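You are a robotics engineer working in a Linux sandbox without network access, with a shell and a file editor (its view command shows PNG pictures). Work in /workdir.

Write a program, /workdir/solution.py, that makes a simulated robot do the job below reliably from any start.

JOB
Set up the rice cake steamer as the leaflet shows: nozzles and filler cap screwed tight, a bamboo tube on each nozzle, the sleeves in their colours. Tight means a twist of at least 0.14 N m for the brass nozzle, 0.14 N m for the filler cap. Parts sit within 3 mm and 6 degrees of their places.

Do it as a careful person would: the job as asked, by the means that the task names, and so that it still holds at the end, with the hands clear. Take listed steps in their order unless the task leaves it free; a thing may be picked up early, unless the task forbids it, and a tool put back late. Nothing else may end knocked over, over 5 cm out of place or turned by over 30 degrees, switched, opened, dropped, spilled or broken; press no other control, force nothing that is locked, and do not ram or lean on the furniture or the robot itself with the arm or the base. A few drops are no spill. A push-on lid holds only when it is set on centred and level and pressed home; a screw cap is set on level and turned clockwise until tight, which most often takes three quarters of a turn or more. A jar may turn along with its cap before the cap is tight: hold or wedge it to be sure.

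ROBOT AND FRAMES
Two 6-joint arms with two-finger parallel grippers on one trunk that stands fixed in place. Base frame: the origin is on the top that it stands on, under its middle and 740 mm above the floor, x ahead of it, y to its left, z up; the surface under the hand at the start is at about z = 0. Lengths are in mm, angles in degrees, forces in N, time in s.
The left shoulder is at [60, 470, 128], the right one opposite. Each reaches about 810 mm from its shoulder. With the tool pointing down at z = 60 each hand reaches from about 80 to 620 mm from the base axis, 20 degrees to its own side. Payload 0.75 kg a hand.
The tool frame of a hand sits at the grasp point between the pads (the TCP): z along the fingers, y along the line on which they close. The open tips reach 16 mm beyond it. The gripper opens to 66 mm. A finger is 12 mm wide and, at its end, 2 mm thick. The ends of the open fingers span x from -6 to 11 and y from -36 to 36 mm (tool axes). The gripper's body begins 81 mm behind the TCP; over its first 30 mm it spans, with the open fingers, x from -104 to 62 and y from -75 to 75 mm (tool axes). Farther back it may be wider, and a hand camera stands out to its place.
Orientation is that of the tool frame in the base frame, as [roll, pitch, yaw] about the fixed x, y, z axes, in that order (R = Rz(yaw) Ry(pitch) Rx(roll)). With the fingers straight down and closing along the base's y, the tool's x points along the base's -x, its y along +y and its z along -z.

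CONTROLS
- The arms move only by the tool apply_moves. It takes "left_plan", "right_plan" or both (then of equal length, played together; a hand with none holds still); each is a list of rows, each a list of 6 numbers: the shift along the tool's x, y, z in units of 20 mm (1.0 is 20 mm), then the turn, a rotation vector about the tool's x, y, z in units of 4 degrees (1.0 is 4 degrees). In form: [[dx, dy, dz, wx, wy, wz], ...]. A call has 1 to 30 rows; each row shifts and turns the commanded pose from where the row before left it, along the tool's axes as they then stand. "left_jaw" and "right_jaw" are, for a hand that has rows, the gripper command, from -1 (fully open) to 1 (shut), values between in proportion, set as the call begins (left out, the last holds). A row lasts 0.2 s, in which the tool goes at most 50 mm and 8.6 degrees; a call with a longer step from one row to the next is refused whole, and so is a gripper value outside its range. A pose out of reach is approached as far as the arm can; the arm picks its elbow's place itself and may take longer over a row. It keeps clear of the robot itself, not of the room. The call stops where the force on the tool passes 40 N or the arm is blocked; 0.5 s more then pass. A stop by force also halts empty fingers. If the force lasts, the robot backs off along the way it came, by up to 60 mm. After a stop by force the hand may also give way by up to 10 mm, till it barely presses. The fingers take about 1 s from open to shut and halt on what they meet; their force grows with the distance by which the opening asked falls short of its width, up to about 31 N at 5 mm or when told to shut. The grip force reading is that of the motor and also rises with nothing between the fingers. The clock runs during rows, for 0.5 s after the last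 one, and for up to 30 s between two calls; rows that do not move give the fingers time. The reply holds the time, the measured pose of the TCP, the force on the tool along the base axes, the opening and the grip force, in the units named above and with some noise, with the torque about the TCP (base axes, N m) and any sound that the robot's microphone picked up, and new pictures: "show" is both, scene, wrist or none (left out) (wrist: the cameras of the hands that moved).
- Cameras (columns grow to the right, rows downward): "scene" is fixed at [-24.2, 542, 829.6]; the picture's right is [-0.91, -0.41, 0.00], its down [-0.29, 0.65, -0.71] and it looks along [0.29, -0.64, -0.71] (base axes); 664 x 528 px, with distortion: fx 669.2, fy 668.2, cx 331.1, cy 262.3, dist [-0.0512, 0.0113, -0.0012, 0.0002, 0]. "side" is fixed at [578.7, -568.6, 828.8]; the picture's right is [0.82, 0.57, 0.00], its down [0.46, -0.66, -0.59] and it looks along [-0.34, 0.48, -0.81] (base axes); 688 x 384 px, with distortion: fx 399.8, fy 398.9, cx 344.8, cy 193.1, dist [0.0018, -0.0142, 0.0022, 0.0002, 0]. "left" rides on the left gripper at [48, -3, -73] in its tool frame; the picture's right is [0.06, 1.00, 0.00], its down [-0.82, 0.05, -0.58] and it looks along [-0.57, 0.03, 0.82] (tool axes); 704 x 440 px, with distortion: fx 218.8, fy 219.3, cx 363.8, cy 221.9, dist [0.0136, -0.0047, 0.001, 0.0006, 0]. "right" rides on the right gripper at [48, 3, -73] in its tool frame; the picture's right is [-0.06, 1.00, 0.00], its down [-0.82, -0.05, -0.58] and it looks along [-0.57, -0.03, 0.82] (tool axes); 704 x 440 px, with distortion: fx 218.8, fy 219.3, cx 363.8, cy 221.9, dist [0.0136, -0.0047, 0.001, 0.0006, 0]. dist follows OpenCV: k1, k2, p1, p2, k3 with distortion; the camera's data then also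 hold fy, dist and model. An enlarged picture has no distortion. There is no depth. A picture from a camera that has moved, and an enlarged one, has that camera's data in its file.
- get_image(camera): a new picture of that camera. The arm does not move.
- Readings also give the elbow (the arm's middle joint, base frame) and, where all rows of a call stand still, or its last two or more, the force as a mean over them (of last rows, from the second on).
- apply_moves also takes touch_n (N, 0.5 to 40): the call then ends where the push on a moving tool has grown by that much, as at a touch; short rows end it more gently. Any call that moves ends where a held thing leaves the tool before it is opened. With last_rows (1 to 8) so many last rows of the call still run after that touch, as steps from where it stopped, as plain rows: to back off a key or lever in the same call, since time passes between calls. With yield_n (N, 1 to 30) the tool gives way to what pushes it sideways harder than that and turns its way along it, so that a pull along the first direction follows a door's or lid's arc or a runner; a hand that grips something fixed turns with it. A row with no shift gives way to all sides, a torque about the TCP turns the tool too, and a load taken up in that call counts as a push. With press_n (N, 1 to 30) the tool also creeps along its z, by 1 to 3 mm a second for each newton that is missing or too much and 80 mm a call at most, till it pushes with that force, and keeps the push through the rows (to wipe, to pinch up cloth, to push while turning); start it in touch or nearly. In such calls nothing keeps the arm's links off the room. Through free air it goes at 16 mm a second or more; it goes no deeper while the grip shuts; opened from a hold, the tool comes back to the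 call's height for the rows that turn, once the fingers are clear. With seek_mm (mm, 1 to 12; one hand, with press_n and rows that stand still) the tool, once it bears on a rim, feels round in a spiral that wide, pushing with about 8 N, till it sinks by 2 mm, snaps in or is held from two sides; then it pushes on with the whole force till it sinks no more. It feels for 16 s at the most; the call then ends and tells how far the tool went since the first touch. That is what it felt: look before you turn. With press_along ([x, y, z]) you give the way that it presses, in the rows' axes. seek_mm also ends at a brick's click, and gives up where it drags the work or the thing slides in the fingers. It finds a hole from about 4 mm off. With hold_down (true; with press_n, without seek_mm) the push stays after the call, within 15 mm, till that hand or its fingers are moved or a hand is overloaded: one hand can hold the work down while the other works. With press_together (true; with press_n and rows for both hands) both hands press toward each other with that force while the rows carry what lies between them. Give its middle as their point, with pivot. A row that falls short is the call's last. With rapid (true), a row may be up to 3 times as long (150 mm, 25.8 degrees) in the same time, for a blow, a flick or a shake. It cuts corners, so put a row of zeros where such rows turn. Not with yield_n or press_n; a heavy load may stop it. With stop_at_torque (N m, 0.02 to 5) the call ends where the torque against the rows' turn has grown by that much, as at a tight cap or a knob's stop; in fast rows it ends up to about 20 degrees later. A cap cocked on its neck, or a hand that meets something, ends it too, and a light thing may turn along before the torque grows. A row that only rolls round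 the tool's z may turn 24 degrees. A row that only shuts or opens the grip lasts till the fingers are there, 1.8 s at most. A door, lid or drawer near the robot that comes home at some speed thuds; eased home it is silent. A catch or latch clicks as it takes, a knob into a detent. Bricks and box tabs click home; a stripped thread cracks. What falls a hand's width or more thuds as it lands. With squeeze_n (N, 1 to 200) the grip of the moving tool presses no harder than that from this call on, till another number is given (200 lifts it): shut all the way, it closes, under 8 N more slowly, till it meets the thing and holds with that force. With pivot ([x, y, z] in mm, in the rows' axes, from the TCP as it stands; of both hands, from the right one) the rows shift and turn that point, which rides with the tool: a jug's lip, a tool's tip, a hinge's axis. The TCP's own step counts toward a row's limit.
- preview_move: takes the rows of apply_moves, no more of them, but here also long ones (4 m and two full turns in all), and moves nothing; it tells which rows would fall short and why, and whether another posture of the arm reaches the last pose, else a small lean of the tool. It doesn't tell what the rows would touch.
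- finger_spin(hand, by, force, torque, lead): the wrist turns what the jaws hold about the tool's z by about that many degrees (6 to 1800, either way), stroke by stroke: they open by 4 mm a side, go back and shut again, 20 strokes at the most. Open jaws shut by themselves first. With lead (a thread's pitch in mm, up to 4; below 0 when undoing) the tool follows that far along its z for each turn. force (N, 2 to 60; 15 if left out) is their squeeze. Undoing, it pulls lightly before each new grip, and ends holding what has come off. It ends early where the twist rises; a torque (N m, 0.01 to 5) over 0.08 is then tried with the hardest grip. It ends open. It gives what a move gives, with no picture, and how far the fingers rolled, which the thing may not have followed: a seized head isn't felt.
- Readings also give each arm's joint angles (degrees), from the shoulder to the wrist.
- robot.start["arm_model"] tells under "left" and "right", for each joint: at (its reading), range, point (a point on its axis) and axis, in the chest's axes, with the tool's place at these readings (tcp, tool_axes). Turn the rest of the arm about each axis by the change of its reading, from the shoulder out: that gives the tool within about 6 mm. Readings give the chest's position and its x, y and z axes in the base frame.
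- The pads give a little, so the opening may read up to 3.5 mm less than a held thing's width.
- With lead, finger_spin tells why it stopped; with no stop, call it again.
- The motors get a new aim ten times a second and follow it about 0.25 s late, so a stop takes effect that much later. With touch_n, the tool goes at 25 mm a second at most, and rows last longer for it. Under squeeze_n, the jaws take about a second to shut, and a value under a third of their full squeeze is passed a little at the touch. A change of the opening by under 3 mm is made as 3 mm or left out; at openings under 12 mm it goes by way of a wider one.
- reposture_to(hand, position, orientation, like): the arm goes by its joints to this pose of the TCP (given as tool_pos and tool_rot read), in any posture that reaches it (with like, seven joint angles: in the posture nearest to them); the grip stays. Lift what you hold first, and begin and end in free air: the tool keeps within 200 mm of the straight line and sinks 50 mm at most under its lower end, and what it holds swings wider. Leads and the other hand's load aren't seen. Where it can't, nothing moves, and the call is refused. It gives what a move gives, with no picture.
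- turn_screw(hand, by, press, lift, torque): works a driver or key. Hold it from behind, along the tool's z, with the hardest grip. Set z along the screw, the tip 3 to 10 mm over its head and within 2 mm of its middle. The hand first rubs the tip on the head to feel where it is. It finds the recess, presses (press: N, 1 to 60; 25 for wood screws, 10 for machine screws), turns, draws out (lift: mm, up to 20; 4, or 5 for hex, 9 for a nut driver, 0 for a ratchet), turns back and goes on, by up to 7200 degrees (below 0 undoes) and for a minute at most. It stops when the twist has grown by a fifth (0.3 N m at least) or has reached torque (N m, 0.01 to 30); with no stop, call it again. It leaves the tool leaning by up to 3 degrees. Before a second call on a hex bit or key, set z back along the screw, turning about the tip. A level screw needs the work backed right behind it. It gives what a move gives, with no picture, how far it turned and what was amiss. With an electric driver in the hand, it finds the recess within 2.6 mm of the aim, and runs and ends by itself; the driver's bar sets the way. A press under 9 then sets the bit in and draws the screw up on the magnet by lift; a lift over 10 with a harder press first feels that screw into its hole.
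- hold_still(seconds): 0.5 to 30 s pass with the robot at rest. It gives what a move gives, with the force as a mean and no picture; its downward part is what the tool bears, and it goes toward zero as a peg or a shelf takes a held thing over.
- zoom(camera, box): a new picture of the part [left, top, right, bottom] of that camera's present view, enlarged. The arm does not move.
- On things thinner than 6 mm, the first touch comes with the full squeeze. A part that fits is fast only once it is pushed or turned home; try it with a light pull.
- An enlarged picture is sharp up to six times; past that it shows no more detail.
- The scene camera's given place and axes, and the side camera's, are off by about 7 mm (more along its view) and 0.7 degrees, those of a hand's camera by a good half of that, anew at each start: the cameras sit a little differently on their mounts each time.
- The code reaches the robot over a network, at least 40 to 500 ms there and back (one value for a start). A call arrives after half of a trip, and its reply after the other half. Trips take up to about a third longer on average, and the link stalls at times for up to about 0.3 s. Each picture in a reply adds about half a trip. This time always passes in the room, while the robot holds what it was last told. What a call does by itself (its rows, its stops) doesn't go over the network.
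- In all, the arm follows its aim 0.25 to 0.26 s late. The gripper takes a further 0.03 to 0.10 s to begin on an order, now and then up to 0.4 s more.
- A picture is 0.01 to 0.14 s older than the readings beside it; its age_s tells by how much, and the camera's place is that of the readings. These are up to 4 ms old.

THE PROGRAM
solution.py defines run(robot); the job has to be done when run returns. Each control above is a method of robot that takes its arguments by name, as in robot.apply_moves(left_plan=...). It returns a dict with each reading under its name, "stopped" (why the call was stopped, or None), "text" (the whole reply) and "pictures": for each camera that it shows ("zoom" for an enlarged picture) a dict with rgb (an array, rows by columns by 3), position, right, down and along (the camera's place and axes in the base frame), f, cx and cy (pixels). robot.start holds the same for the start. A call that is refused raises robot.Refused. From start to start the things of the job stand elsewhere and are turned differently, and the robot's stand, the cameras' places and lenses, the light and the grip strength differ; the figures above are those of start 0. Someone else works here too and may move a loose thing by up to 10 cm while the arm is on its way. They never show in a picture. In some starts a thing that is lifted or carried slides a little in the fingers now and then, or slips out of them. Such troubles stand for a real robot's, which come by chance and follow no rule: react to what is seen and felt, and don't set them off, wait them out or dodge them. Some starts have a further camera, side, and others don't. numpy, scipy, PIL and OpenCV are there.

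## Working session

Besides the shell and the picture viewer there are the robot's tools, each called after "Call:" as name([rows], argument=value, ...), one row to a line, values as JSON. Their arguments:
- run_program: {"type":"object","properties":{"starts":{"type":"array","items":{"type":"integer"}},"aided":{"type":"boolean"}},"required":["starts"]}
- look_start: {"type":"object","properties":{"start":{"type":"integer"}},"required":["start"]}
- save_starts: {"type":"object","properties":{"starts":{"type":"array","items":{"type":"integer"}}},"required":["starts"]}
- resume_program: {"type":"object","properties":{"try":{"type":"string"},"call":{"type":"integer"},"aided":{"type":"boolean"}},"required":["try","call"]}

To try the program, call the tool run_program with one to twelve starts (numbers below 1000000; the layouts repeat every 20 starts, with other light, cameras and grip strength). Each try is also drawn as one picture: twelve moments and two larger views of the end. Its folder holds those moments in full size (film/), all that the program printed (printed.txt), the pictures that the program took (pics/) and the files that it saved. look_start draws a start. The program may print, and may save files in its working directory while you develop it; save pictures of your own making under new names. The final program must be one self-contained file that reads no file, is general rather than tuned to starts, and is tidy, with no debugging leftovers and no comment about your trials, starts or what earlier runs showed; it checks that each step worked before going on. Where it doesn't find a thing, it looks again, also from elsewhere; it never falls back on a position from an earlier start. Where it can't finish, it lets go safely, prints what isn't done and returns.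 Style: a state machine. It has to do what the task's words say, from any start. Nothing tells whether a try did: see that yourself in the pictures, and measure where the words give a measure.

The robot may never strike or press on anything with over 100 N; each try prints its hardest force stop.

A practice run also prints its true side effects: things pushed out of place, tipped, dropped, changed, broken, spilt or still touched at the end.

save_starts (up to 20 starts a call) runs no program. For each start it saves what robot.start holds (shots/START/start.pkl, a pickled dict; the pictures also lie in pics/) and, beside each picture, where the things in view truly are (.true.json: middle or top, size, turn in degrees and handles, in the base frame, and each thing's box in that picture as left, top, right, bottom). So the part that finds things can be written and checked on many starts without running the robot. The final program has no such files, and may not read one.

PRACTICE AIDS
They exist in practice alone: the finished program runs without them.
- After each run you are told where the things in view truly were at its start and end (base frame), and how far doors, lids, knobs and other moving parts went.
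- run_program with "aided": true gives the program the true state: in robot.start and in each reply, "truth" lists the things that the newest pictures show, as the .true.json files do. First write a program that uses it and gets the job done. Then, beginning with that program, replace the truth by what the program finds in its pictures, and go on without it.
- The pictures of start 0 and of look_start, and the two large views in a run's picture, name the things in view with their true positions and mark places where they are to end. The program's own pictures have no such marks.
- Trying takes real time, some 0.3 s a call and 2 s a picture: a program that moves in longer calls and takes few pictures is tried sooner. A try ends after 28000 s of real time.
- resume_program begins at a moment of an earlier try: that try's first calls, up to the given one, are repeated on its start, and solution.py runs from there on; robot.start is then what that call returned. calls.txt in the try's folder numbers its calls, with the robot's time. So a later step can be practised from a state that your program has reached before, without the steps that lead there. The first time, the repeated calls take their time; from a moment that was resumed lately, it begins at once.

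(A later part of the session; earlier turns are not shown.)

```bash
cd /workdir && ls -la . dev runs && wc -l dev/*.py
```

```text
.:
total 44
drwxr-xr-x  8 agent agent 4096 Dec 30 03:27 .
drwxr-xr-x 22 root  root  4096 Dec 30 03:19 ..
drwxr-xr-x  3 agent agent 4096 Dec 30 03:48 dev
drwxr-xr-x  2 agent agent 4096 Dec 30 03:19 pics
drwxr-xr-x  9 agent agent 4096 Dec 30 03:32 runs
drwxr-xr-x 22 agent agent 4096 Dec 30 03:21 shots
-rw-r--r--  1 agent agent 1932 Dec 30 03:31 solution.py
drwxr-xr-x  3 agent agent 4096 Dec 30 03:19 start0
-rw-r--r--  1 agent agent  791 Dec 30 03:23 tile.py
drwxr-xr-x  2 agent agent 4096 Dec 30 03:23 v

dev:
total 304
drwxr-xr-x 3 agent agent   4096 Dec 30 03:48 .
drwxr-xr-x 8 agent agent   4096 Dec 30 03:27 ..
drwxr-xr-x 2 agent agent   4096 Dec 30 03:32 __pycache__
-rw-r--r-- 1 agent agent 212324 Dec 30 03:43 armdata.pkl
-rw-r--r-- 1 agent agent   2304 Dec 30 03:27 base.py
-rw-r--r-- 1 agent agent  37895 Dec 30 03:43 bfits.pkl
-rw-r--r-- 1 agent agent   1929 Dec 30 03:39 dims.py
-rw-r--r-- 1 agent agent   9306 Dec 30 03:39 fit.py
-rw-r--r-- 1 agent agent   1451 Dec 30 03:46 fita.py
-rw-r--r-- 1 agent agent   1621 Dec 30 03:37 fitb.py
-rw-r--r-- 1 agent agent   1259 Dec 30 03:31 kin.py
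-rw-r--r-- 1 agent agent    241 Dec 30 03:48 layouts.py
-rw-r--r-- 1 agent agent   1637 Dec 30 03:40 shapes.py
-rw-r--r-- 1 agent agent   3054 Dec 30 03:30 vis.py

runs:
total 36
drwxr-xr-x 9 agent agent 4096 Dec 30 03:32 .
drwxr-xr-x 8 agent agent 4096 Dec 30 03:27 ..
drwxr-xr-x 4 agent agent 4096 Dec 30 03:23 002_start0
drwxr-xr-x 4 agent agent 4096 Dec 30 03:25 003_start0
drwxr-xr-x 4 agent agent 4096 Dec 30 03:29 004_start10
drwxr-xr-x 4 agent agent 4096 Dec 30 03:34 005_start17
drwxr-xr-x 4 agent agent 4096 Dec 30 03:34 005_start3
drwxr-xr-x 4 agent agent 4096 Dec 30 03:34 005_start6
drwxr-xr-x 4 agent agent 4096 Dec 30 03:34 005_start9
   46 dev/base.py
   32 dev/dims.py
  143 dev/fit.py
   23 dev/fita.py
   26 dev/fitb.py
   20 dev/kin.py
    6 dev/layouts.py
   19 dev/shapes.py
   56 dev/vis.py
  371 total
```

```bash
cd /workdir && cat dev/base.py dev/vis.py dev/kin.py
```

```text
import numpy as np, cv2, json, pickle
from scipy.spatial.transform import Rotation as Rot
def rotv(v): return Rot.from_rotvec(v).as_matrix()
def rpy(a): return Rot.from_euler('xyz',a,degrees=True).as_matrix()
def logr(R): return Rot.from_matrix(R).as_rotvec()
def down(yaw,pitch=0.0):
    """camera on the side opposite to yaw, fingers leaning by pitch toward yaw"""
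    return rpy([0,0,yaw])@rpy([0,-pitch,0])@np.diag([-1.,1,-1])
class Log:
    def __init__(s,robot):
        s.r=robot; s.calls=[]; s.last=robot.start; s.start=robot.start; s.Refused=robot.Refused
    def __getattr__(s,name):
        def f(**k):
            r=getattr(s.r,name)(**k)
            if 'left_tool_pos' in r: s.last=r
            s.calls.append((name,k,r,s.last if name in('zoom','get_image') else None,s.__dict__.get('tag')))
            return r
        return f
    def save(s): pickle.dump((s.start,s.calls),open('log.pkl','wb'))
class Arm:
    def __init__(s,bot,name):
        s.bot=bot; s.name=name; s.sync()
    def pose(s):
        r=s.bot.last; return np.array(r[s.name+'_tool_pos']),rpy(r[s.name+'_tool_rot'])
    def sync(s): s.p,s.R=s.pose()
    def go(s,p,R=None,step=30,turn=8,**k):
        p=np.array(p,float); R=s.R if R is None else R
        w=logr(s.R.T@R); n=int(max(1,np.ceil(np.linalg.norm(p-s.p)/step),np.ceil(np.degrees(np.linalg.norm(w))/turn)))
        d=(p-s.p)/n; rows=[]; Rc=s.R
        for i in range(n):
            rows.append([*(Rc.T@d/20),*(np.degrees(w)/n/4)]); Rc=Rc@rotv(w/n)
        rows=[[float(x) for x in r] for r in rows]
        if 'jaw' in k: k[s.name+'_jaw']=k.pop('jaw')
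        for i in range(0,n,30):
            r=s.bot.apply_moves(**{s.name+'_plan':rows[i:i+30]},**k)
            if r['stopped']: print('STOP',r['stopped']); s.sync(); return r
        s.p,s.R=p,R
        return r
    def cam(s):
        p,R=s.pose(); sg=1 if s.name=='left' else -1
        A=np.array([[0.06*sg,1,0],[-.82,.05*sg,-.575],[-.574,.033*sg,.818]])
        return p+R@np.array([48,-3*sg,-73.]),A@R.T
    def zoom_at(s,P,rad):
        c,A=s.cam(); q=A@(np.array(P)-c); u,v=363.8+218.8*q[0]/q[2],221.9+219.3*q[1]/q[2]; h=219*rad/q[2]
        h=min(h,219); v=np.clip(v,h,440-h); u=np.clip(u,h*1.6,704-h*1.6)
        return s.bot.zoom(camera=s.name,box=[int(u-h*1.6),int(v-h),int(u+h*1.6),int(v+h)])
import numpy as np, cv2, pickle
from scipy.optimize import least_squares
from scipy.ndimage import map_coordinates
from base import rotv,rpy,logr
class View:
    def __init__(s,p):
        s.rgb=p['rgb']; s.f,s.cx,s.cy=p['f'],p['cx'],p['cy']
        if p.get('dist') is not None:
            K=np.array([[p['f'],0,p['cx']],[0,p['fy'],p['cy']],[0,0,1]]); K2=K.copy(); K2[1,1]=p['f']
            s.rgb=cv2.undistort(s.rgb,K,np.array(p['dist']),None,K2)
        A=np.array([p['right'],p['down'],p['along']]).T; U,_,V=np.linalg.svd(A); s.R=U@V; s.c=np.array(p['position'],float)
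        s.img=s.rgb.astype(np.float32); s.h,s.w=s.rgb.shape[:2]
    def pix(s,Q): return np.stack([s.cx+s.f*Q[...,0]/Q[...,2],s.cy+s.f*Q[...,1]/Q[...,2]],-1)
    def proj(s,P): return s.pix((np.asarray(P)-s.c)@s.R)
    def ray(s,uv):
        uv=np.asarray(uv,float); return np.stack([(uv[...,0]-s.cx)/s.f,(uv[...,1]-s.cy)/s.f,np.ones(uv.shape[:-1])],-1)
    def ground(s,uv,z):
        d=s.ray(uv)@s.R.T; return s.c+d*((z-s.c[2])/d[...,2])[...,None]
    def sample(s,uv):
        uv=uv.astype(np.float32); sh=uv.shape[:-1]
        return cv2.remap(s.img,uv.reshape(sh[0],-1,2)[...,0],uv.reshape(sh[0],-1,2)[...,1],cv2.INTER_LINEAR,borderMode=cv2.BORDER_REPLICATE).reshape(*sh,3)
def bores(v):
    im=cv2.GaussianBlur(v.img,(0,0),0.8); r,g,b=im[...,0],im[...,1],im[...,2]
    brass=((r+g)/2-b)/((r+g)/2+10)
    m=(brass>0.45).astype(np.uint8)
    n,lab,st,cen=cv2.connectedComponentsWithStats(1-m,connectivity=4)
    out=[]
    for i in range(1,n):
        x,y,w,h,a=st[i]
        if a<15 or a>8000 or x==0 or y==0 or x+w==v.w or y+h==v.h: continue
        if a<0.55*w*h: continue
        if r[lab==i].mean()>110: continue
        out.append((cen[i],np.sqrt(a/np.pi)))
    return out
def ring(r,z,n=48,c=(0,0)):
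    a=np.arange(n)*2*np.pi/n; u=np.stack([np.cos(a),np.sin(a),0*a],1)
    return u*r+[c[0],c[1],z],np.stack([-u[:,1],u[:,0],0*a],1),u
def search(v,R,t,X,T,O,rng,w=None):
    """R,t object->camera. returns found pixel, normal, strength"""
    uv=v.pix(X@R.T+t); tg=v.pix((X+.01*T)@R.T+t)-uv; tg/=np.linalg.norm(tg,axis=1)[:,None]
    n=np.stack([tg[:,1],-tg[:,0]],1); o=v.pix((X+.01*O)@R.T+t)-uv; n*=np.sign((n*o).sum(1))[:,None]
    s=np.arange(-rng-1,rng+1.01,.5)
    pr=sum(v.sample(uv[:,None]+n[:,None]*s[None,:,None]+k*tg[:,None]) for k in(-1,0,1))/3
    d=pr[:,4:]-pr[:,:-4]; s=s[2:-2]
    g=np.linalg.norm(d,axis=2) if w is None else d@np.array(w)
    k=np.clip(g.argmax(1),1,len(s)-2); i=np.arange(len(k)); a,b,c=g[i,k-1],g[i,k],g[i,k+1]
    off=s[k]+.5*np.clip(.5*(a-c)/np.minimum(a-2*b+c,-1e-6),-1,1)
    ok=(uv[:,0]>3)&(uv[:,1]>3)&(uv[:,0]<v.w-4)&(uv[:,1]<v.h-4)
    return uv+n*off[:,None],n,np.where(ok,b,0),pr
def load(run,tag=None):
    st,calls=pickle.load(open(f'/workdir/runs/{run}/log.pkl','rb'))
    out=[]
    for name,k,r,last,tg in calls:
        if name=='zoom' and (tag is None or tg==tag):
            v=View(r['pictures']['zoom']); v.hand=k['camera']; v.read=last; v.tag=tg; v.truth=r.get('truth'); v.reply=r; out.append(v)
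    return st,out
import numpy as np
def rz(a): c,s=np.cos(a),np.sin(a); return np.array([[c,-s,0],[s,c,0],[0,0,1]])
def ry(a): c,s=np.cos(a),np.sin(a); return np.array([[c,0,s],[0,1,0],[-s,0,c]])
UP=np.array([59.55,0,300]); FORE=300.; HAND=199.7
LO=np.radians([-175,-104,2,-175,-105,-175]); HI=np.radians([175,70,178,175,126,175])
def joints(read,hand):
    q=np.radians(np.delete(read[hand+'_joint angles'],2)); s=1 if hand=='right' else -1
    return q*[s,1,1,s,1,s]
def shoulder(hand): return np.array([60,-470 if hand=='right' else 470,128.])
def chain(S,q):
    R1=rz(q[0]); R2=R1@ry(q[1]); R3=R1@ry(q[1]+q[2]); R4=R3@rz(q[3]); R5=R4@ry(q[4]); R6=R5@rz(q[5])
    E=S+R2@UP; W=E+R3[:,2]*FORE; P=W+R6[:,2]*HAND
    return P,R6,np.array([S,S,E,W,W,W]),np.array([[0,0,1],R1[:,1],R1[:,1],R3[:,2],R4[:,1],R6[:,2]])
def ik(S,p,R):
    W=p-R[:,2]*HAND-S; a=np.arctan2(W[1],W[0]); r=np.hypot(W[0],W[1]); d=np.hypot(r,W[2]); u=np.linalg.norm(UP)
    c=(d*d-u*u-FORE**2)/(2*u*FORE)
    if abs(c)>1: return None
    e=np.arccos(c); b=np.arctan2(r,W[2])-np.arctan2(FORE*np.sin(e),u+FORE*np.cos(e)); o=np.arctan2(UP[0],UP[2])
    q2,q3=b-o,e+o; M=(rz(a)@ry(q2+q3)).T@R
    return np.array([a,q2,q3,np.arctan2(M[1,2],M[0,2]),np.arccos(np.clip(M[2,2],-1,1)),np.arctan2(M[2,1],-M[2,0])])
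```

```bash
cd /workdir && cat dev/fit.py dev/shapes.py dev/dims.py
```

```text
import numpy as np, cv2, pickle
from base import rotv,rpy,logr
from vis import View, load

# edge kinds: colour direction in which the inside differs from the outside (None: any)
KINDS={'any':None,'brass':(.45,.15,-.88),'bore':(-.8,-.6,0),'dark':(-.58,-.58,-.58),'rice':(-.7,-.7,0)}
KN=list(KINDS)
KW=np.array([(0,0,0) if w is None else np.array(w)/np.linalg.norm(w) for w in KINDS.values()],np.float32)

class Solid:
    """Body of revolution. profile: (r, z[, kind of the crease seen there]) from the top's middle outward and down."""
    def __init__(s,profile,outline='any',hollow=0.,zmin=-1e9):
        s.rz=np.array([p[:2] for p in profile],float); s.crease=[p[2] if len(p)>2 else None for p in profile]
        d=np.diff(s.rz,axis=0); s.len=np.hypot(*d.T); s.dir=d/s.len[:,None]; s.nrm=np.stack([-s.dir[:,1],s.dir[:,0]],1)
        s.outline=KN.index(outline); s.hollow=hollow; s.zmin=zmin
        s.z0,s.z1=s.rz[:,1].min(),s.rz[:,1].max(); s.rmax=s.rz[:,0].max()
        k=[i for i in range(len(d)) if d[i,1]<0 and s.rz[i,1]<=s.z1 and i>=np.argmax(s.rz[:,1])]
        pts=np.array([s.rz[i+j]+[0,1e-3*(2*j-1)] for i in k for j in(0,1)])[::-1]
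        s.oz,s.orad=np.maximum.accumulate(pts[:,1]),pts[:,0]
    def inside(s,P,margin=-.4):
        r=np.hypot(P[...,0],P[...,1]); z=P[...,2]
        return (z>s.z0-margin)&(z<s.z1+margin)&(r<np.interp(z,s.oz,s.orad)+margin)&(r>=s.hollow-margin*(s.hollow>0))
    def edges(s,C,step):
        """points, tangents, outward directions, kinds and profile ids of what is seen from C"""
        out=[]; D=max(np.hypot(C[0],C[1]),1e-6); a0=np.arctan2(C[1],C[0]); Z=np.array([0,0,1.])
        for i in range(1,len(s.rz)-1):
            r,z=s.rz[i]
            if z<s.zmin: continue
            n=int(np.clip(2*np.pi*r/step,14,110)); a=a0+(np.arange(n)+.5)*2*np.pi/n
            u=np.stack([np.cos(a),np.sin(a),0*a],1); rad=u@C-r
            f0=s.nrm[i-1,0]*rad+s.nrm[i-1,1]*(C[2]-z)>0; f1=s.nrm[i,0]*rad+s.nrm[i,1]*(C[2]-z)>0
            convex=s.dir[i]@s.nrm[i-1]<-1e-6
            for m,o,k in(((f0!=f1)&convex,s.nrm[i-1]+s.nrm[i],s.outline if not(s.crease[i] and s.nrm[i-1,0]<0) else KN.index(s.crease[i])),
                         (f0&f1&bool(s.crease[i]),s.dir[i-1]+s.dir[i],KN.index(s.crease[i] or 'any'))):
                if m.any():
                    w=u[m]; out.append((w*r+Z*z,np.cross(Z,w),w*o[0]+Z*o[1],np.full(len(w),k),np.full(len(w),i)))
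        for i,(nr,nz) in enumerate(s.nrm):
            if nr<.5 or s.len[i]<step*.6 or s.rz[i+1,1]<s.zmin: continue
            c=(nr*s.rz[i,0]+nz*(s.rz[i,1]-C[2]))/(nr*D)
            if abs(c)>.97: continue
            n=int(max(1,s.len[i]/step*np.hypot(D,0)/np.hypot(D,C[2]-s.rz[i,1]))); p=s.rz[i]+np.outer((np.arange(n)+.5)/n*s.len[i],s.dir[i])
            for a in(a0+np.arccos(c),a0-np.arccos(c)):
                u=np.array([np.cos(a),np.sin(a),0])
                out.append((np.outer(p[:,0],u)+np.outer(p[:,1],Z),np.tile(u*s.dir[i,0]+Z*s.dir[i,1],(n,1)),np.tile(u*nr+Z*nz,(n,1)),np.full(n,s.outline),np.full(n,100+i)))
        return [np.concatenate(x) for x in zip(*out)]

def hidden(P,C,bodies):
    """bodies: (solid, R, t) in the frame of P and C"""
    d=C-P; d/=np.linalg.norm(d,axis=1)[:,None]; hid=np.zeros(len(P),bool)
    for s,R,t,margin in bodies:
        p,e=(P-t)@R,d@R
        a=e[:,0]**2+e[:,1]**2+1e-9; b=p[:,0]*e[:,0]+p[:,1]*e[:,1]; q=b*b-a*(p[:,0]**2+p[:,1]**2-(s.rmax+max(margin,0))**2)
        sq=np.sqrt(np.maximum(q,0)); ez=np.where(abs(e[:,2])<1e-6,1e-6,e[:,2]); z0,z1=(s.z0-max(margin,0)-p[:,2])/ez,(s.z1+max(margin,0)-p[:,2])/ez
        lo=np.maximum(np.maximum((-b-sq)/a,np.minimum(z0,z1)),1.); hi=np.minimum(np.minimum((-b+sq)/a,np.maximum(z0,z1)),np.linalg.norm(C-P,axis=1))
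        m=(q>0)&(hi>lo)&~hid
        if m.any():
            u=lo[m,None]+(hi-lo)[m,None]*np.linspace(.02,.98,20)
            hid[m]=s.inside(p[m,None]+u[...,None]*e[m,None],margin).any(1)
    return hid

def outline(v,parts,R,t,others=(),spacing=5.):
    """visible edge samples of an assembly [(solid, offset)] posed by R, t in the camera's frame"""
    C=-R.T@t; E=[]
    for k,(s,o) in enumerate(parts):
        o=np.asarray(o,float); X,T,O,kind,ids=s.edges(C-o,spacing*np.linalg.norm(C-o)/v.f); E.append((X+o,T,O,kind,ids+1000*k))
    X,T,O,kind,ids=[np.concatenate(x) for x in zip(*E)]
    Q=X@R.T+t; ok=Q[:,2]>15; Q[~ok,2]=15; uv=v.pix(Q)
    ok&=(uv[:,0]>4)&(uv[:,1]>4)&(uv[:,0]<v.w-5)&(uv[:,1]<v.h-5)
    if getattr(v,'mask',None) is not None: ok[ok]=v.mask[uv[ok,1].astype(int),uv[ok,0].astype(int)]==0
    ok[ok]=~hidden(Q[ok],np.zeros(3),[(s,R,R@np.asarray(o,float)+t,-.4) for s,o in parts]+list(others))
    X,T,O,kind,ids,Q,uv=[a[ok] for a in(X,T,O,kind,ids,Q,uv)]
    tg=v.pix(Q+.01*T@R.T)-uv; tg/=np.linalg.norm(tg,axis=1)[:,None]+1e-12
    n=np.stack([tg[:,1],-tg[:,0]],1); n*=np.where((n*(v.pix(Q+.01*O@R.T)-uv)).sum(1)<0,-1,1)[:,None]
    return X,uv,n,kind,ids

def response(v,uv,n,kind,s,width=1.):
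    """edge strength at offsets s along the normals"""
    tg=np.stack([-n[:,1],n[:,0]],1)[:,None]; P=uv[:,None]+n[:,None]*s[None,:,None]
    def band(o): return sum(v.sample(P+n[:,None]*o+k*tg) for k in(-1.5,0,1.5))/3
    a,b=band(-width),band(width); d=a-b
    g=np.where((kind==0)[:,None],np.linalg.norm(d,axis=2),np.maximum((d*KW[kind][:,None]).sum(2),0))
    return g,(a+b).mean(2)/2

def strength(g,level): return np.tanh(g/(4+.14*level))

def skew(a): return np.array([[0,-a[2],a[1]],[a[2],0,-a[0]],[-a[1],a[0],0]])

def refine(v,parts,R,t,others=(),prior=None,ranges=(8,5,3,2,2),centre=(0,0,0),detail=False):
    """prior: (R0, t0, information 6x6) on (turn in rad, shift of centre in mm), camera axes"""
    centre=np.asarray(centre,float); R0,t0,L=prior if prior is not None else (R,t,np.diag([1/.1**2]*3+[1/20.**2]*3))
    for rng in ranges:
        X,uv,n,kind,ids=outline(v,parts,R,t,others)
        if len(X)<12: return None
        step=.5 if rng<=5 else 1.; s=np.arange(-rng-step,rng+step+.01,step)
        g,lev=response(v,uv,n,kind,s,1. if rng<=5 else 1.5); w=strength(g,lev)
        peak=(g[:,1:-1]>=g[:,:-2])&(g[:,1:-1]>g[:,2:])
        sc=peak*(w[:,1:-1]+.15*g[:,1:-1]/(g.max(1)[:,None]+1e-6))*np.exp(-.5*(s[1:-1]/rng)**2); k=sc.argmax(1)+1; i=np.arange(len(k))
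        a,b,c=g[i,k-1],g[i,k],g[i,k+1]; off=s[k]+step*np.clip(.5*(a-c)/np.minimum(a-2*b+c,-1e-6),-1,1)
        conf=np.where(sc.max(1)>0,w[i,k],0)**2; target=uv+n*off[:,None]; scale=max(.5,rng/4)
        for _ in range(4):
            A=(X-centre)@R.T; Q=X@R.T+t; e=((v.pix(Q)-target)*n).sum(1)
            G=np.c_[n,-(n*Q[:,:2]).sum(1)/Q[:,2]]*(v.f/Q[:,2:]); J=np.c_[np.cross(A,G),G]
            W=conf/(1+(e/scale)**2)**2/(2*scale)**2
            H=J.T@(J*W[:,None]); x0=np.r_[logr(R@R0.T),(R-R0)@centre+t-t0]
            x=-np.linalg.solve(H+L,J.T@(W*e)+L@x0); Rn=rotv(x[:3])@R; t=t+x[3:]+(R-Rn)@centre; R=Rn
    good=np.sqrt(conf)/(1+(e/1.2)**4)
    return dict(R=R,t=t,H=H,score=good.mean(),count=len(X),good=good,X=X,target=target,n=n,ids=ids,e=e,conf=conf,kind=kind)

def shifts(v,parts,R,t,others,reach,keep=3):
    """best shifts of the outline in the picture, as (score, du, dv)"""
    X,uv,n,kind,ids=outline(v,parts,R,t,others,spacing=7.)
    if len(X)<10: return []
    k=3; m=int(reach/k)+1; key=('grad',k)
    if not hasattr(v,'maps'):
        im=cv2.GaussianBlur(v.img,(0,0),1.2); v.maps={'x':cv2.Sobel(im,-1,1,0,scale=.4),'y':cv2.Sobel(im,-1,0,1,scale=.4),'l':im.mean(2)}
    acc=np.zeros((2*m+1,2*m+1),np.float32); b=np.round(np.arctan2(n[:,1],n[:,0])/(np.pi/6)).astype(int)%12
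    for kd,bb in set(zip(kind,np.where(kind==0,b%6,b))):
        if (kd,bb) not in v.maps:
            c,s=np.float32(np.cos(bb*np.pi/6)),np.float32(np.sin(bb*np.pi/6)); d=-(v.maps['x']*c+v.maps['y']*s); x=v.maps['x']*s-v.maps['y']*c
            if kd==0: g=np.sqrt((d*d).sum(2))-1.5*np.sqrt((x*x).sum(2))
            else: g=d@KW[kd]-1.5*abs(x@KW[kd])
            w=cv2.GaussianBlur(cv2.dilate(strength(np.maximum(g,0)*.7,v.maps['l']).astype(np.float32)**2,np.ones((3,3))),(0,0),1.5)
            v.maps[kd,bb]=w[::k,::k]
        M=cv2.copyMakeBorder(v.maps[kd,bb],m,m+1,m,m+1,cv2.BORDER_CONSTANT,value=.15)
        for u,w in np.round(uv[(kind==kd)&(np.where(kind==0,b%6,b)==bb)]/k).astype(int): acc+=M[w:w+2*m+1,u:u+2*m+1]
    acc/=len(X); top=(acc==cv2.dilate(acc,np.ones((5,5))))*acc; order=np.argsort(-top.ravel())[:keep]
    return [(top.flat[i],(i%(2*m+1)-m)*k,(i//(2*m+1)-m)*k) for i in order]

def locate(v,parts,R,t,others=(),reach=60,centre=(0,0,0),L=None,keep=3):
    best=None; c=R@np.asarray(centre,float)+t
    for sc,du,dv in shifts(v,parts,R,t,others,reach,keep):
        a=c/np.linalg.norm(c); b=v.ray(v.pix(c)+[du,dv]); D=rotv(np.cross(a,b/np.linalg.norm(b)))
        f=refine(v,parts,D@R,D@t,others,None if L is None else (D@R,D@t,L),ranges=(20,14,10,7,5,3,2,2),centre=centre)
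        if f and (best is None or f['score']>best['score']): best=f
    return best

def draw(v,f,z=1):
    im=cv2.resize(v.rgb[:,:,::-1],None,fx=z,fy=z,interpolation=cv2.INTER_CUBIC).copy()
    for ff in f if isinstance(f,list) else [f]:
        if ff is None: continue
        for p,g in zip(v.pix(ff['X']@ff['R'].T+ff['t']),ff['good']):
            cv2.circle(im,(int(round(((p[0]+.5)*z-.5)*4)),int(round(((p[1]+.5)*z-.5)*4))),4,(0,255,0) if g>.5 else (255,0,255),-1,cv2.LINE_AA,2)
    return im
from fit import *
DIM=dict(lid=dict(r=84.8,z=70.3,r3=81.8,z3=76.,r4=79.5,top=77.7),foot=dict(r=87.5,z=2.),
 stud=dict(b=2.74,t=4.7,n=5.,zn=86.,r=5.7,z0=78.6),
 neck=dict(b=7.8,t=9.8,zt=87.4,r=10.7,z0=77.9,top=89.),
 nozzle=dict(b=4.,t=8.8,r=10.8,zc=32.,zf=15.,rf=15.,R=15.7,zr=14.),
 cap=dict(t=18.,R=18.5,zr=18.),
 tube=dict(b=10.5,t=14.,r=15.,zt=108.,c0=36.,c=18.,c1=33.,c2=30.),
 sleeve=dict(i=16.,R=20.4,a=1.5,b=1.5))
def make(name,d=None):
    d=type('D',(),d or DIM[name])
    if name=='lid': return Solid([(0,d.top),(d.r4,d.top),(d.r3,d.z3),(d.r,d.z),(0,d.z-.1)],'any')
    if name=='stud': return Solid([(0,89),(d.b,89,'bore'),(d.t,89),(d.n,88.5),(d.n,d.zn+.5),(d.r,d.zn),(d.r,d.z0),(0,d.z0)],'brass')
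    if name=='neck': return Solid([(0,d.top),(d.b,d.top,'bore'),(d.t,d.top),(d.r,d.zt),(d.r,d.z0),(0,d.z0)],'brass')
    if name=='nozzle': return Solid([(0,36),(d.b,36,'bore'),(d.t,36,'any'),(d.r,d.zc),(d.r,d.zf),(d.rf,d.zf,'any'),(d.R,d.zr),(d.R,0),(0,0)],'any')
    if name=='cap': return Solid([(0,19),(d.t,19),(d.R,d.zr),(d.R,0),(0,0)],'dark')
    if name=='tube': return Solid([(0,110),(d.b,110,'rice'),(d.t,110),(d.r,d.zt),(d.r,d.c0),(d.c,d.c1),(d.r,d.c2),(d.r,0),(0,0)],'any')
    if name=='sleeve': return Solid([(d.i+d.a,0),(d.i+d.a,0.01),(d.i,d.b),(d.i,40-d.b),(d.i+d.a,40),(d.R-d.a,40),(d.R,40-d.b),(d.R,d.b),(d.R-d.a,0),(d.i+d.a,0)][1:],'any',hollow=d.i)
a=np.radians(75); SITES=np.array([[52*np.cos(a),52*np.sin(a),0],[52,0,0],[52*np.cos(a),-52*np.sin(a),0],[-48,0,0]])
def boiler(D=DIM): return [(make('lid',D['lid']),(0,0,0))]+[(make('stud',D['stud']),s) for s in SITES[:3]]+[(make('neck',D['neck']),SITES[3])]
from shapes import *
import copy
def tune(items,build,D,free,iters=4,ranges=(4,3)):
    """items: [view,R,t,others,centre]; build(D)->parts; free: [(shape,key)]"""
    D=copy.deepcopy(D)
    for it in range(iters):
        parts=build(D); dP=[]
        for sh,k in free:
            D2=copy.deepcopy(D); D2[sh][k]+=.01; dP.append([((b[0].rz-a[0].rz)*100,(np.array(b[1],float)-a[1])*100) for a,b in zip(parts,build(D2))])
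        A=np.eye(len(free))/1.5**2; g=np.zeros(len(free)); sc=[]
        for item in items:
            v,R,t,others,centre=item
            f=refine(v,parts,R,t,others,ranges=ranges if it<iters-2 else (2,),centre=centre)
            item[1:3]=R,t=f['R'],f['t']; sc.append(f['score'])
            X,n,ids=f['X'],f['n'],f['ids']; Q=X@R.T+t; e=((v.pix(Q)-f['target'])*n).sum(1)
            G=np.c_[n,-(n*Q[:,:2]).sum(1)/Q[:,2]]*(v.f/Q[:,2:]); J=np.c_[np.cross((X-centre)@R.T,G),G]; Go=G@R
            K=np.zeros((len(X),len(free)))
            for i in np.unique(ids):
                m=ids==i; pk,j=divmod(i,1000); s,o=parts[pk]; u=(X[m]-o)*[1,1,0]; u/=np.linalg.norm(u,axis=1)[:,None]
                for c,dp in enumerate(dP):
                    d=dp[pk][0]
                    if j<100: dd=np.tile(d[j],(m.sum(),1))
                    else: a=((X[m,2]-o[2]-s.rz[j-100,1])/(s.rz[j-99,1]-s.rz[j-100,1]))[:,None]; dd=d[j-100]*(1-a)+d[j-99]*a
                    K[m,c]=(Go[m]*(u*dd[:,:1]+np.outer(dd[:,1],[0,0,1])+dp[pk][1])).sum(1)
            W=f['conf']/(1+(e/(1.5 if it<iters-2 else .7))**2)**2
            Hi=np.linalg.inv(J.T@(J*W[:,None])+np.diag([100]*3+[.001]*3)); B=K.T@(J*W[:,None])
            A+=K.T@(K*W[:,None])-B@Hi@B.T; g+=K.T@(W*e)-B@Hi@(J.T@(W*e))
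        x=-np.linalg.solve(A,g)
        for (sh,k),d in zip(free,x): D[sh][k]=round(float(D[sh][k]+np.clip(d*1.3,-1,1)),2)
        print('score %.3f'%np.mean(sc))
    for sh in dict.fromkeys(s for s,k in free): print(sh,D[sh])
    return D
```

```bash
cd /workdir && cat dev/fitb.py dev/fita.py solution.py dev/layouts.py tile.py
```

```text
import sys,time; sys.path.insert(0,'/workdir/dev'); sys.path.insert(0,'/workdir')
from shapes import *
from kin import *
from tile import tile
def fmask(v):
    im=cv2.GaussianBlur(v.img,(0,0),2).max(2)<55
    im=cv2.morphologyEx(im.astype(np.uint8),cv2.MORPH_OPEN,np.ones((25,25))); n,lab=cv2.connectedComponents(im)
    keep=set(np.r_[lab[-1],lab[:,0],lab[:,-1]])-{0}
    return cv2.dilate(np.isin(lab,list(keep)).astype(np.uint8),np.ones((13,13)))
if __name__=='__main__':
  data={}; parts=boiler(); ims=[]; fits=[]
  for run in ['004_start10','005_start3','005_start9','005_start17','005_start6']:
    st,vs=load(run,'boiler'); t0=time.time()
    tb=[t for t in st['truth'] if t['name']=='steamer boiler'][0]
    B=np.array(tb['centre'])*[1,1,0]; RB=rpy([0,0,tb['yaw']+90]); rows=[]; sc=[]
    for v in vs:
        v.mask=fmask(v)
        f=locate(v,parts,v.R.T@RB,v.R.T@(B-v.c),reach=130,centre=(0,0,80))
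        sc.append(round(f['score'],2) if f else 0); v.maps=None
        if len(sc)%16==1: ims.append(draw(v,f))
        if f is None or f['score']<.55: continue
        fits.append((run,vs.index(v),f['R'],f['t']))
        rows.append(dict(hand=v.hand,q=joints(v.read,v.hand),p=np.array(v.read[v.hand+'_tool_pos']),R=rpy(v.read[v.hand+'_tool_rot']),c=v.c,Rc=v.R,Rbc=f['R'],tbc=f['t'],H=f['H'],force=v.read[v.hand+'_force']))
    data[run]=(B,tb['yaw']+90,rows); print(run,len(vs),len(rows),time.time()-t0,np.array(sc))
  pickle.dump(data,open('/workdir/dev/armdata.pkl','wb')); pickle.dump(fits,open('/workdir/dev/bfits.pkl','wb'))
  cv2.imwrite('/workdir/v/a.png',tile([i[:,110:600] for i in ims[1:13]],4,.85))
import sys; sys.path.insert(0,'/workdir/dev')
from vis import *
from kin import *
data=pickle.load(open('/workdir/dev/armdata.pkl','rb'))
np.set_printoptions(precision=2,suppress=True,linewidth=200)
def fit(run,hand,extra):
    B,yaw,rows=data[run]; rows=[r for r in rows if r['hand']==hand]; S=shoulder(hand)
    def f(x):
        out=[]; y=dict(zip(['base','tilt','yaw','len','scale'],np.split(x[12:],[3,5,6,9]))); y={k:v*(k in extra) for k,v in y.items()}
        RB=rpy([*y['tilt'],yaw+y['yaw'][0]])
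        for r in rows:
            q=r['q']; dq=np.radians(x[:6])
            P0,R0,_,_=chain(S,q); P1,R1,pts,_=chain(S,q+dq); D=R1@R0.T
            c=P1+D@(r['c']-P0+r['R']@x[6:9])+y['base']+y['len'][0]*(pts[2]-S)/306+y['len'][1]*(pts[3]-pts[2])/300; Rc=D@r['Rc']@rotv(np.radians(x[9:12]))
            top=np.array([0,0,89.]); t=(r['Rbc']@top+r['tbc'])*(1+y['scale'][0]/100)
            out.append(np.r_[(c+Rc@t-B-top),np.degrees(logr(Rc@r['Rbc']@RB.T))*3])
        return np.r_[np.ravel(out),x[:6]/10,x[6:9]/10,x[9:12],x[12:]/10]
    s=least_squares(f,np.zeros(22),loss='cauchy',f_scale=1); x=s.x; e=s.fun[:6*len(rows)].reshape(-1,6)/[1,1,1,3,3,3]
    print(run[4:],hand[0],'off',x[:6],'cam',x[6:12],'ex',x[12:][abs(x[12:])>1e-4],'med',np.median(abs(e),0))
for extra in (['yaw'],['yaw','base','scale'],['yaw','base','tilt','len','scale']):
    print(extra)
    for run in list(data)[1:]:
        for hand in('left','right'): fit(run,hand,extra)
import sys; sys.path.insert(0,'/workdir/dev')
from base import *
from kin import *
def run(robot):
    b=Log(robot); L,R=Arm(b,'left'),Arm(b,'right')
    T={}
    for t in robot.start['truth']: T.setdefault(t['name'],[]).append(np.array(t['centre']))
    B=T['steamer boiler'][0]*[1,1,0]+[0,0,85]; LX=T['rice cake steamer leaflet'][0][0]
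    rng=np.random.default_rng(int(B[0]))
    try:
      for A,O,sg in ((R,L,-1),(L,R,1)):
        O.go([250,-sg*350,300],down(sg*30))
        S=shoulder(A.name); n=0; q0=ik(S,A.p,A.R)
        while n<26:
            P=np.array([rng.uniform(140,LX-170),sg*rng.uniform(-60,340),rng.uniform(185,290)])
            d=B-P; az=np.degrees(np.arctan2(d[1],d[0]))
            if np.hypot(*d[:2])<70: az=rng.uniform(-180,180)
            Rt=rpy([rng.normal()*8,rng.normal()*8,0])@down(az+rng.normal()*10,rng.choice([0,0,15,30]))
            q=ik(S,P,Rt)
            if q is None or q[2]<.5 or abs(q[3])>1.2 or q[4]>2.1 or q[4]<.4 or abs(q[5])>2.6: continue
            w=logr(A.R.T@Rt); qs=[ik(S,A.p+(P-A.p)*u,A.R@rotv(w*u)) for u in np.linspace(0,1,12)]
            if any(x is None for x in qs) or np.abs(np.diff(qs,axis=0)).max()>.5 or np.abs(np.array(qs)[:,5]).max()>2.9: continue
            x=Rt.T@(B-P)-[48,0,-73]; a=np.degrees(np.arctan2(-x[0],x[2]))
            if not 8<a<55 or abs(x[1])>.2*np.linalg.norm(x): continue
            if 20<a<45 and np.linalg.norm(x)<290: continue
            r=A.go(P,Rt); n+=1
            b.tag='boiler'; A.zoom_at(B,125)
        A.go([250,sg*350,300],down(-sg*30))
        b.tag='fingers'; b.zoom(camera=A.name,box=[240,130,480,280])
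      b.tag='scene'
      for c in ('scene','side'):
        p=robot.start['pictures'][c]; q=np.array([p['right'],p['down'],p['along']])@(B-[0,0,30]-p['position']); u,v=p['cx']+p['f']*q[0]/q[2],p['cy']+p['f']*q[1]/q[2]; h=p['f']*110/q[2]
        b.zoom(camera=c,box=[int(u-h),int(v-h),int(u+h),int(v+h)])
    finally: b.save()
import json,glob,numpy as np
def layout(s):
    th={}
    for f in glob.glob(f'/workdir/shots/{s}/pics/*.true.json'):
        for t in json.load(open(f))['things']: th[(t['name'],tuple(t['centre']))]=t
    return [th[k] for k in sorted(th)]
import sys,cv2,numpy as np
def tile(ims,cols=2,scale=1.0,labels=None):
    ims=[cv2.imread(i) if isinstance(i,str) else i for i in ims]
    h=max(i.shape[0] for i in ims); w=max(i.shape[1] for i in ims)
    rows=(len(ims)+cols-1)//cols
    c=np.zeros((rows*h,cols*w,3),np.uint8)
    for k,i in enumerate(ims):
        y,x=(k//cols)*h,(k%cols)*w
        c[y:y+i.shape[0],x:x+i.shape[1]]=i
        if labels: cv2.putText(c,str(labels[k]),(x+4,y+int(18/scale)),0,0.55/scale,(0,255,255),max(1,int(1/scale)))
    if scale!=1: c=cv2.resize(c,None,fx=scale,fy=scale,interpolation=cv2.INTER_AREA)
    return c
if __name__=='__main__':
    out,cols,scale=sys.argv[1],int(sys.argv[2]),float(sys.argv[3])
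    fs=sys.argv[4:]
    cv2.imwrite(out,tile(fs,cols,scale,[f.split('/')[-1][:-4] for f in fs]))
```

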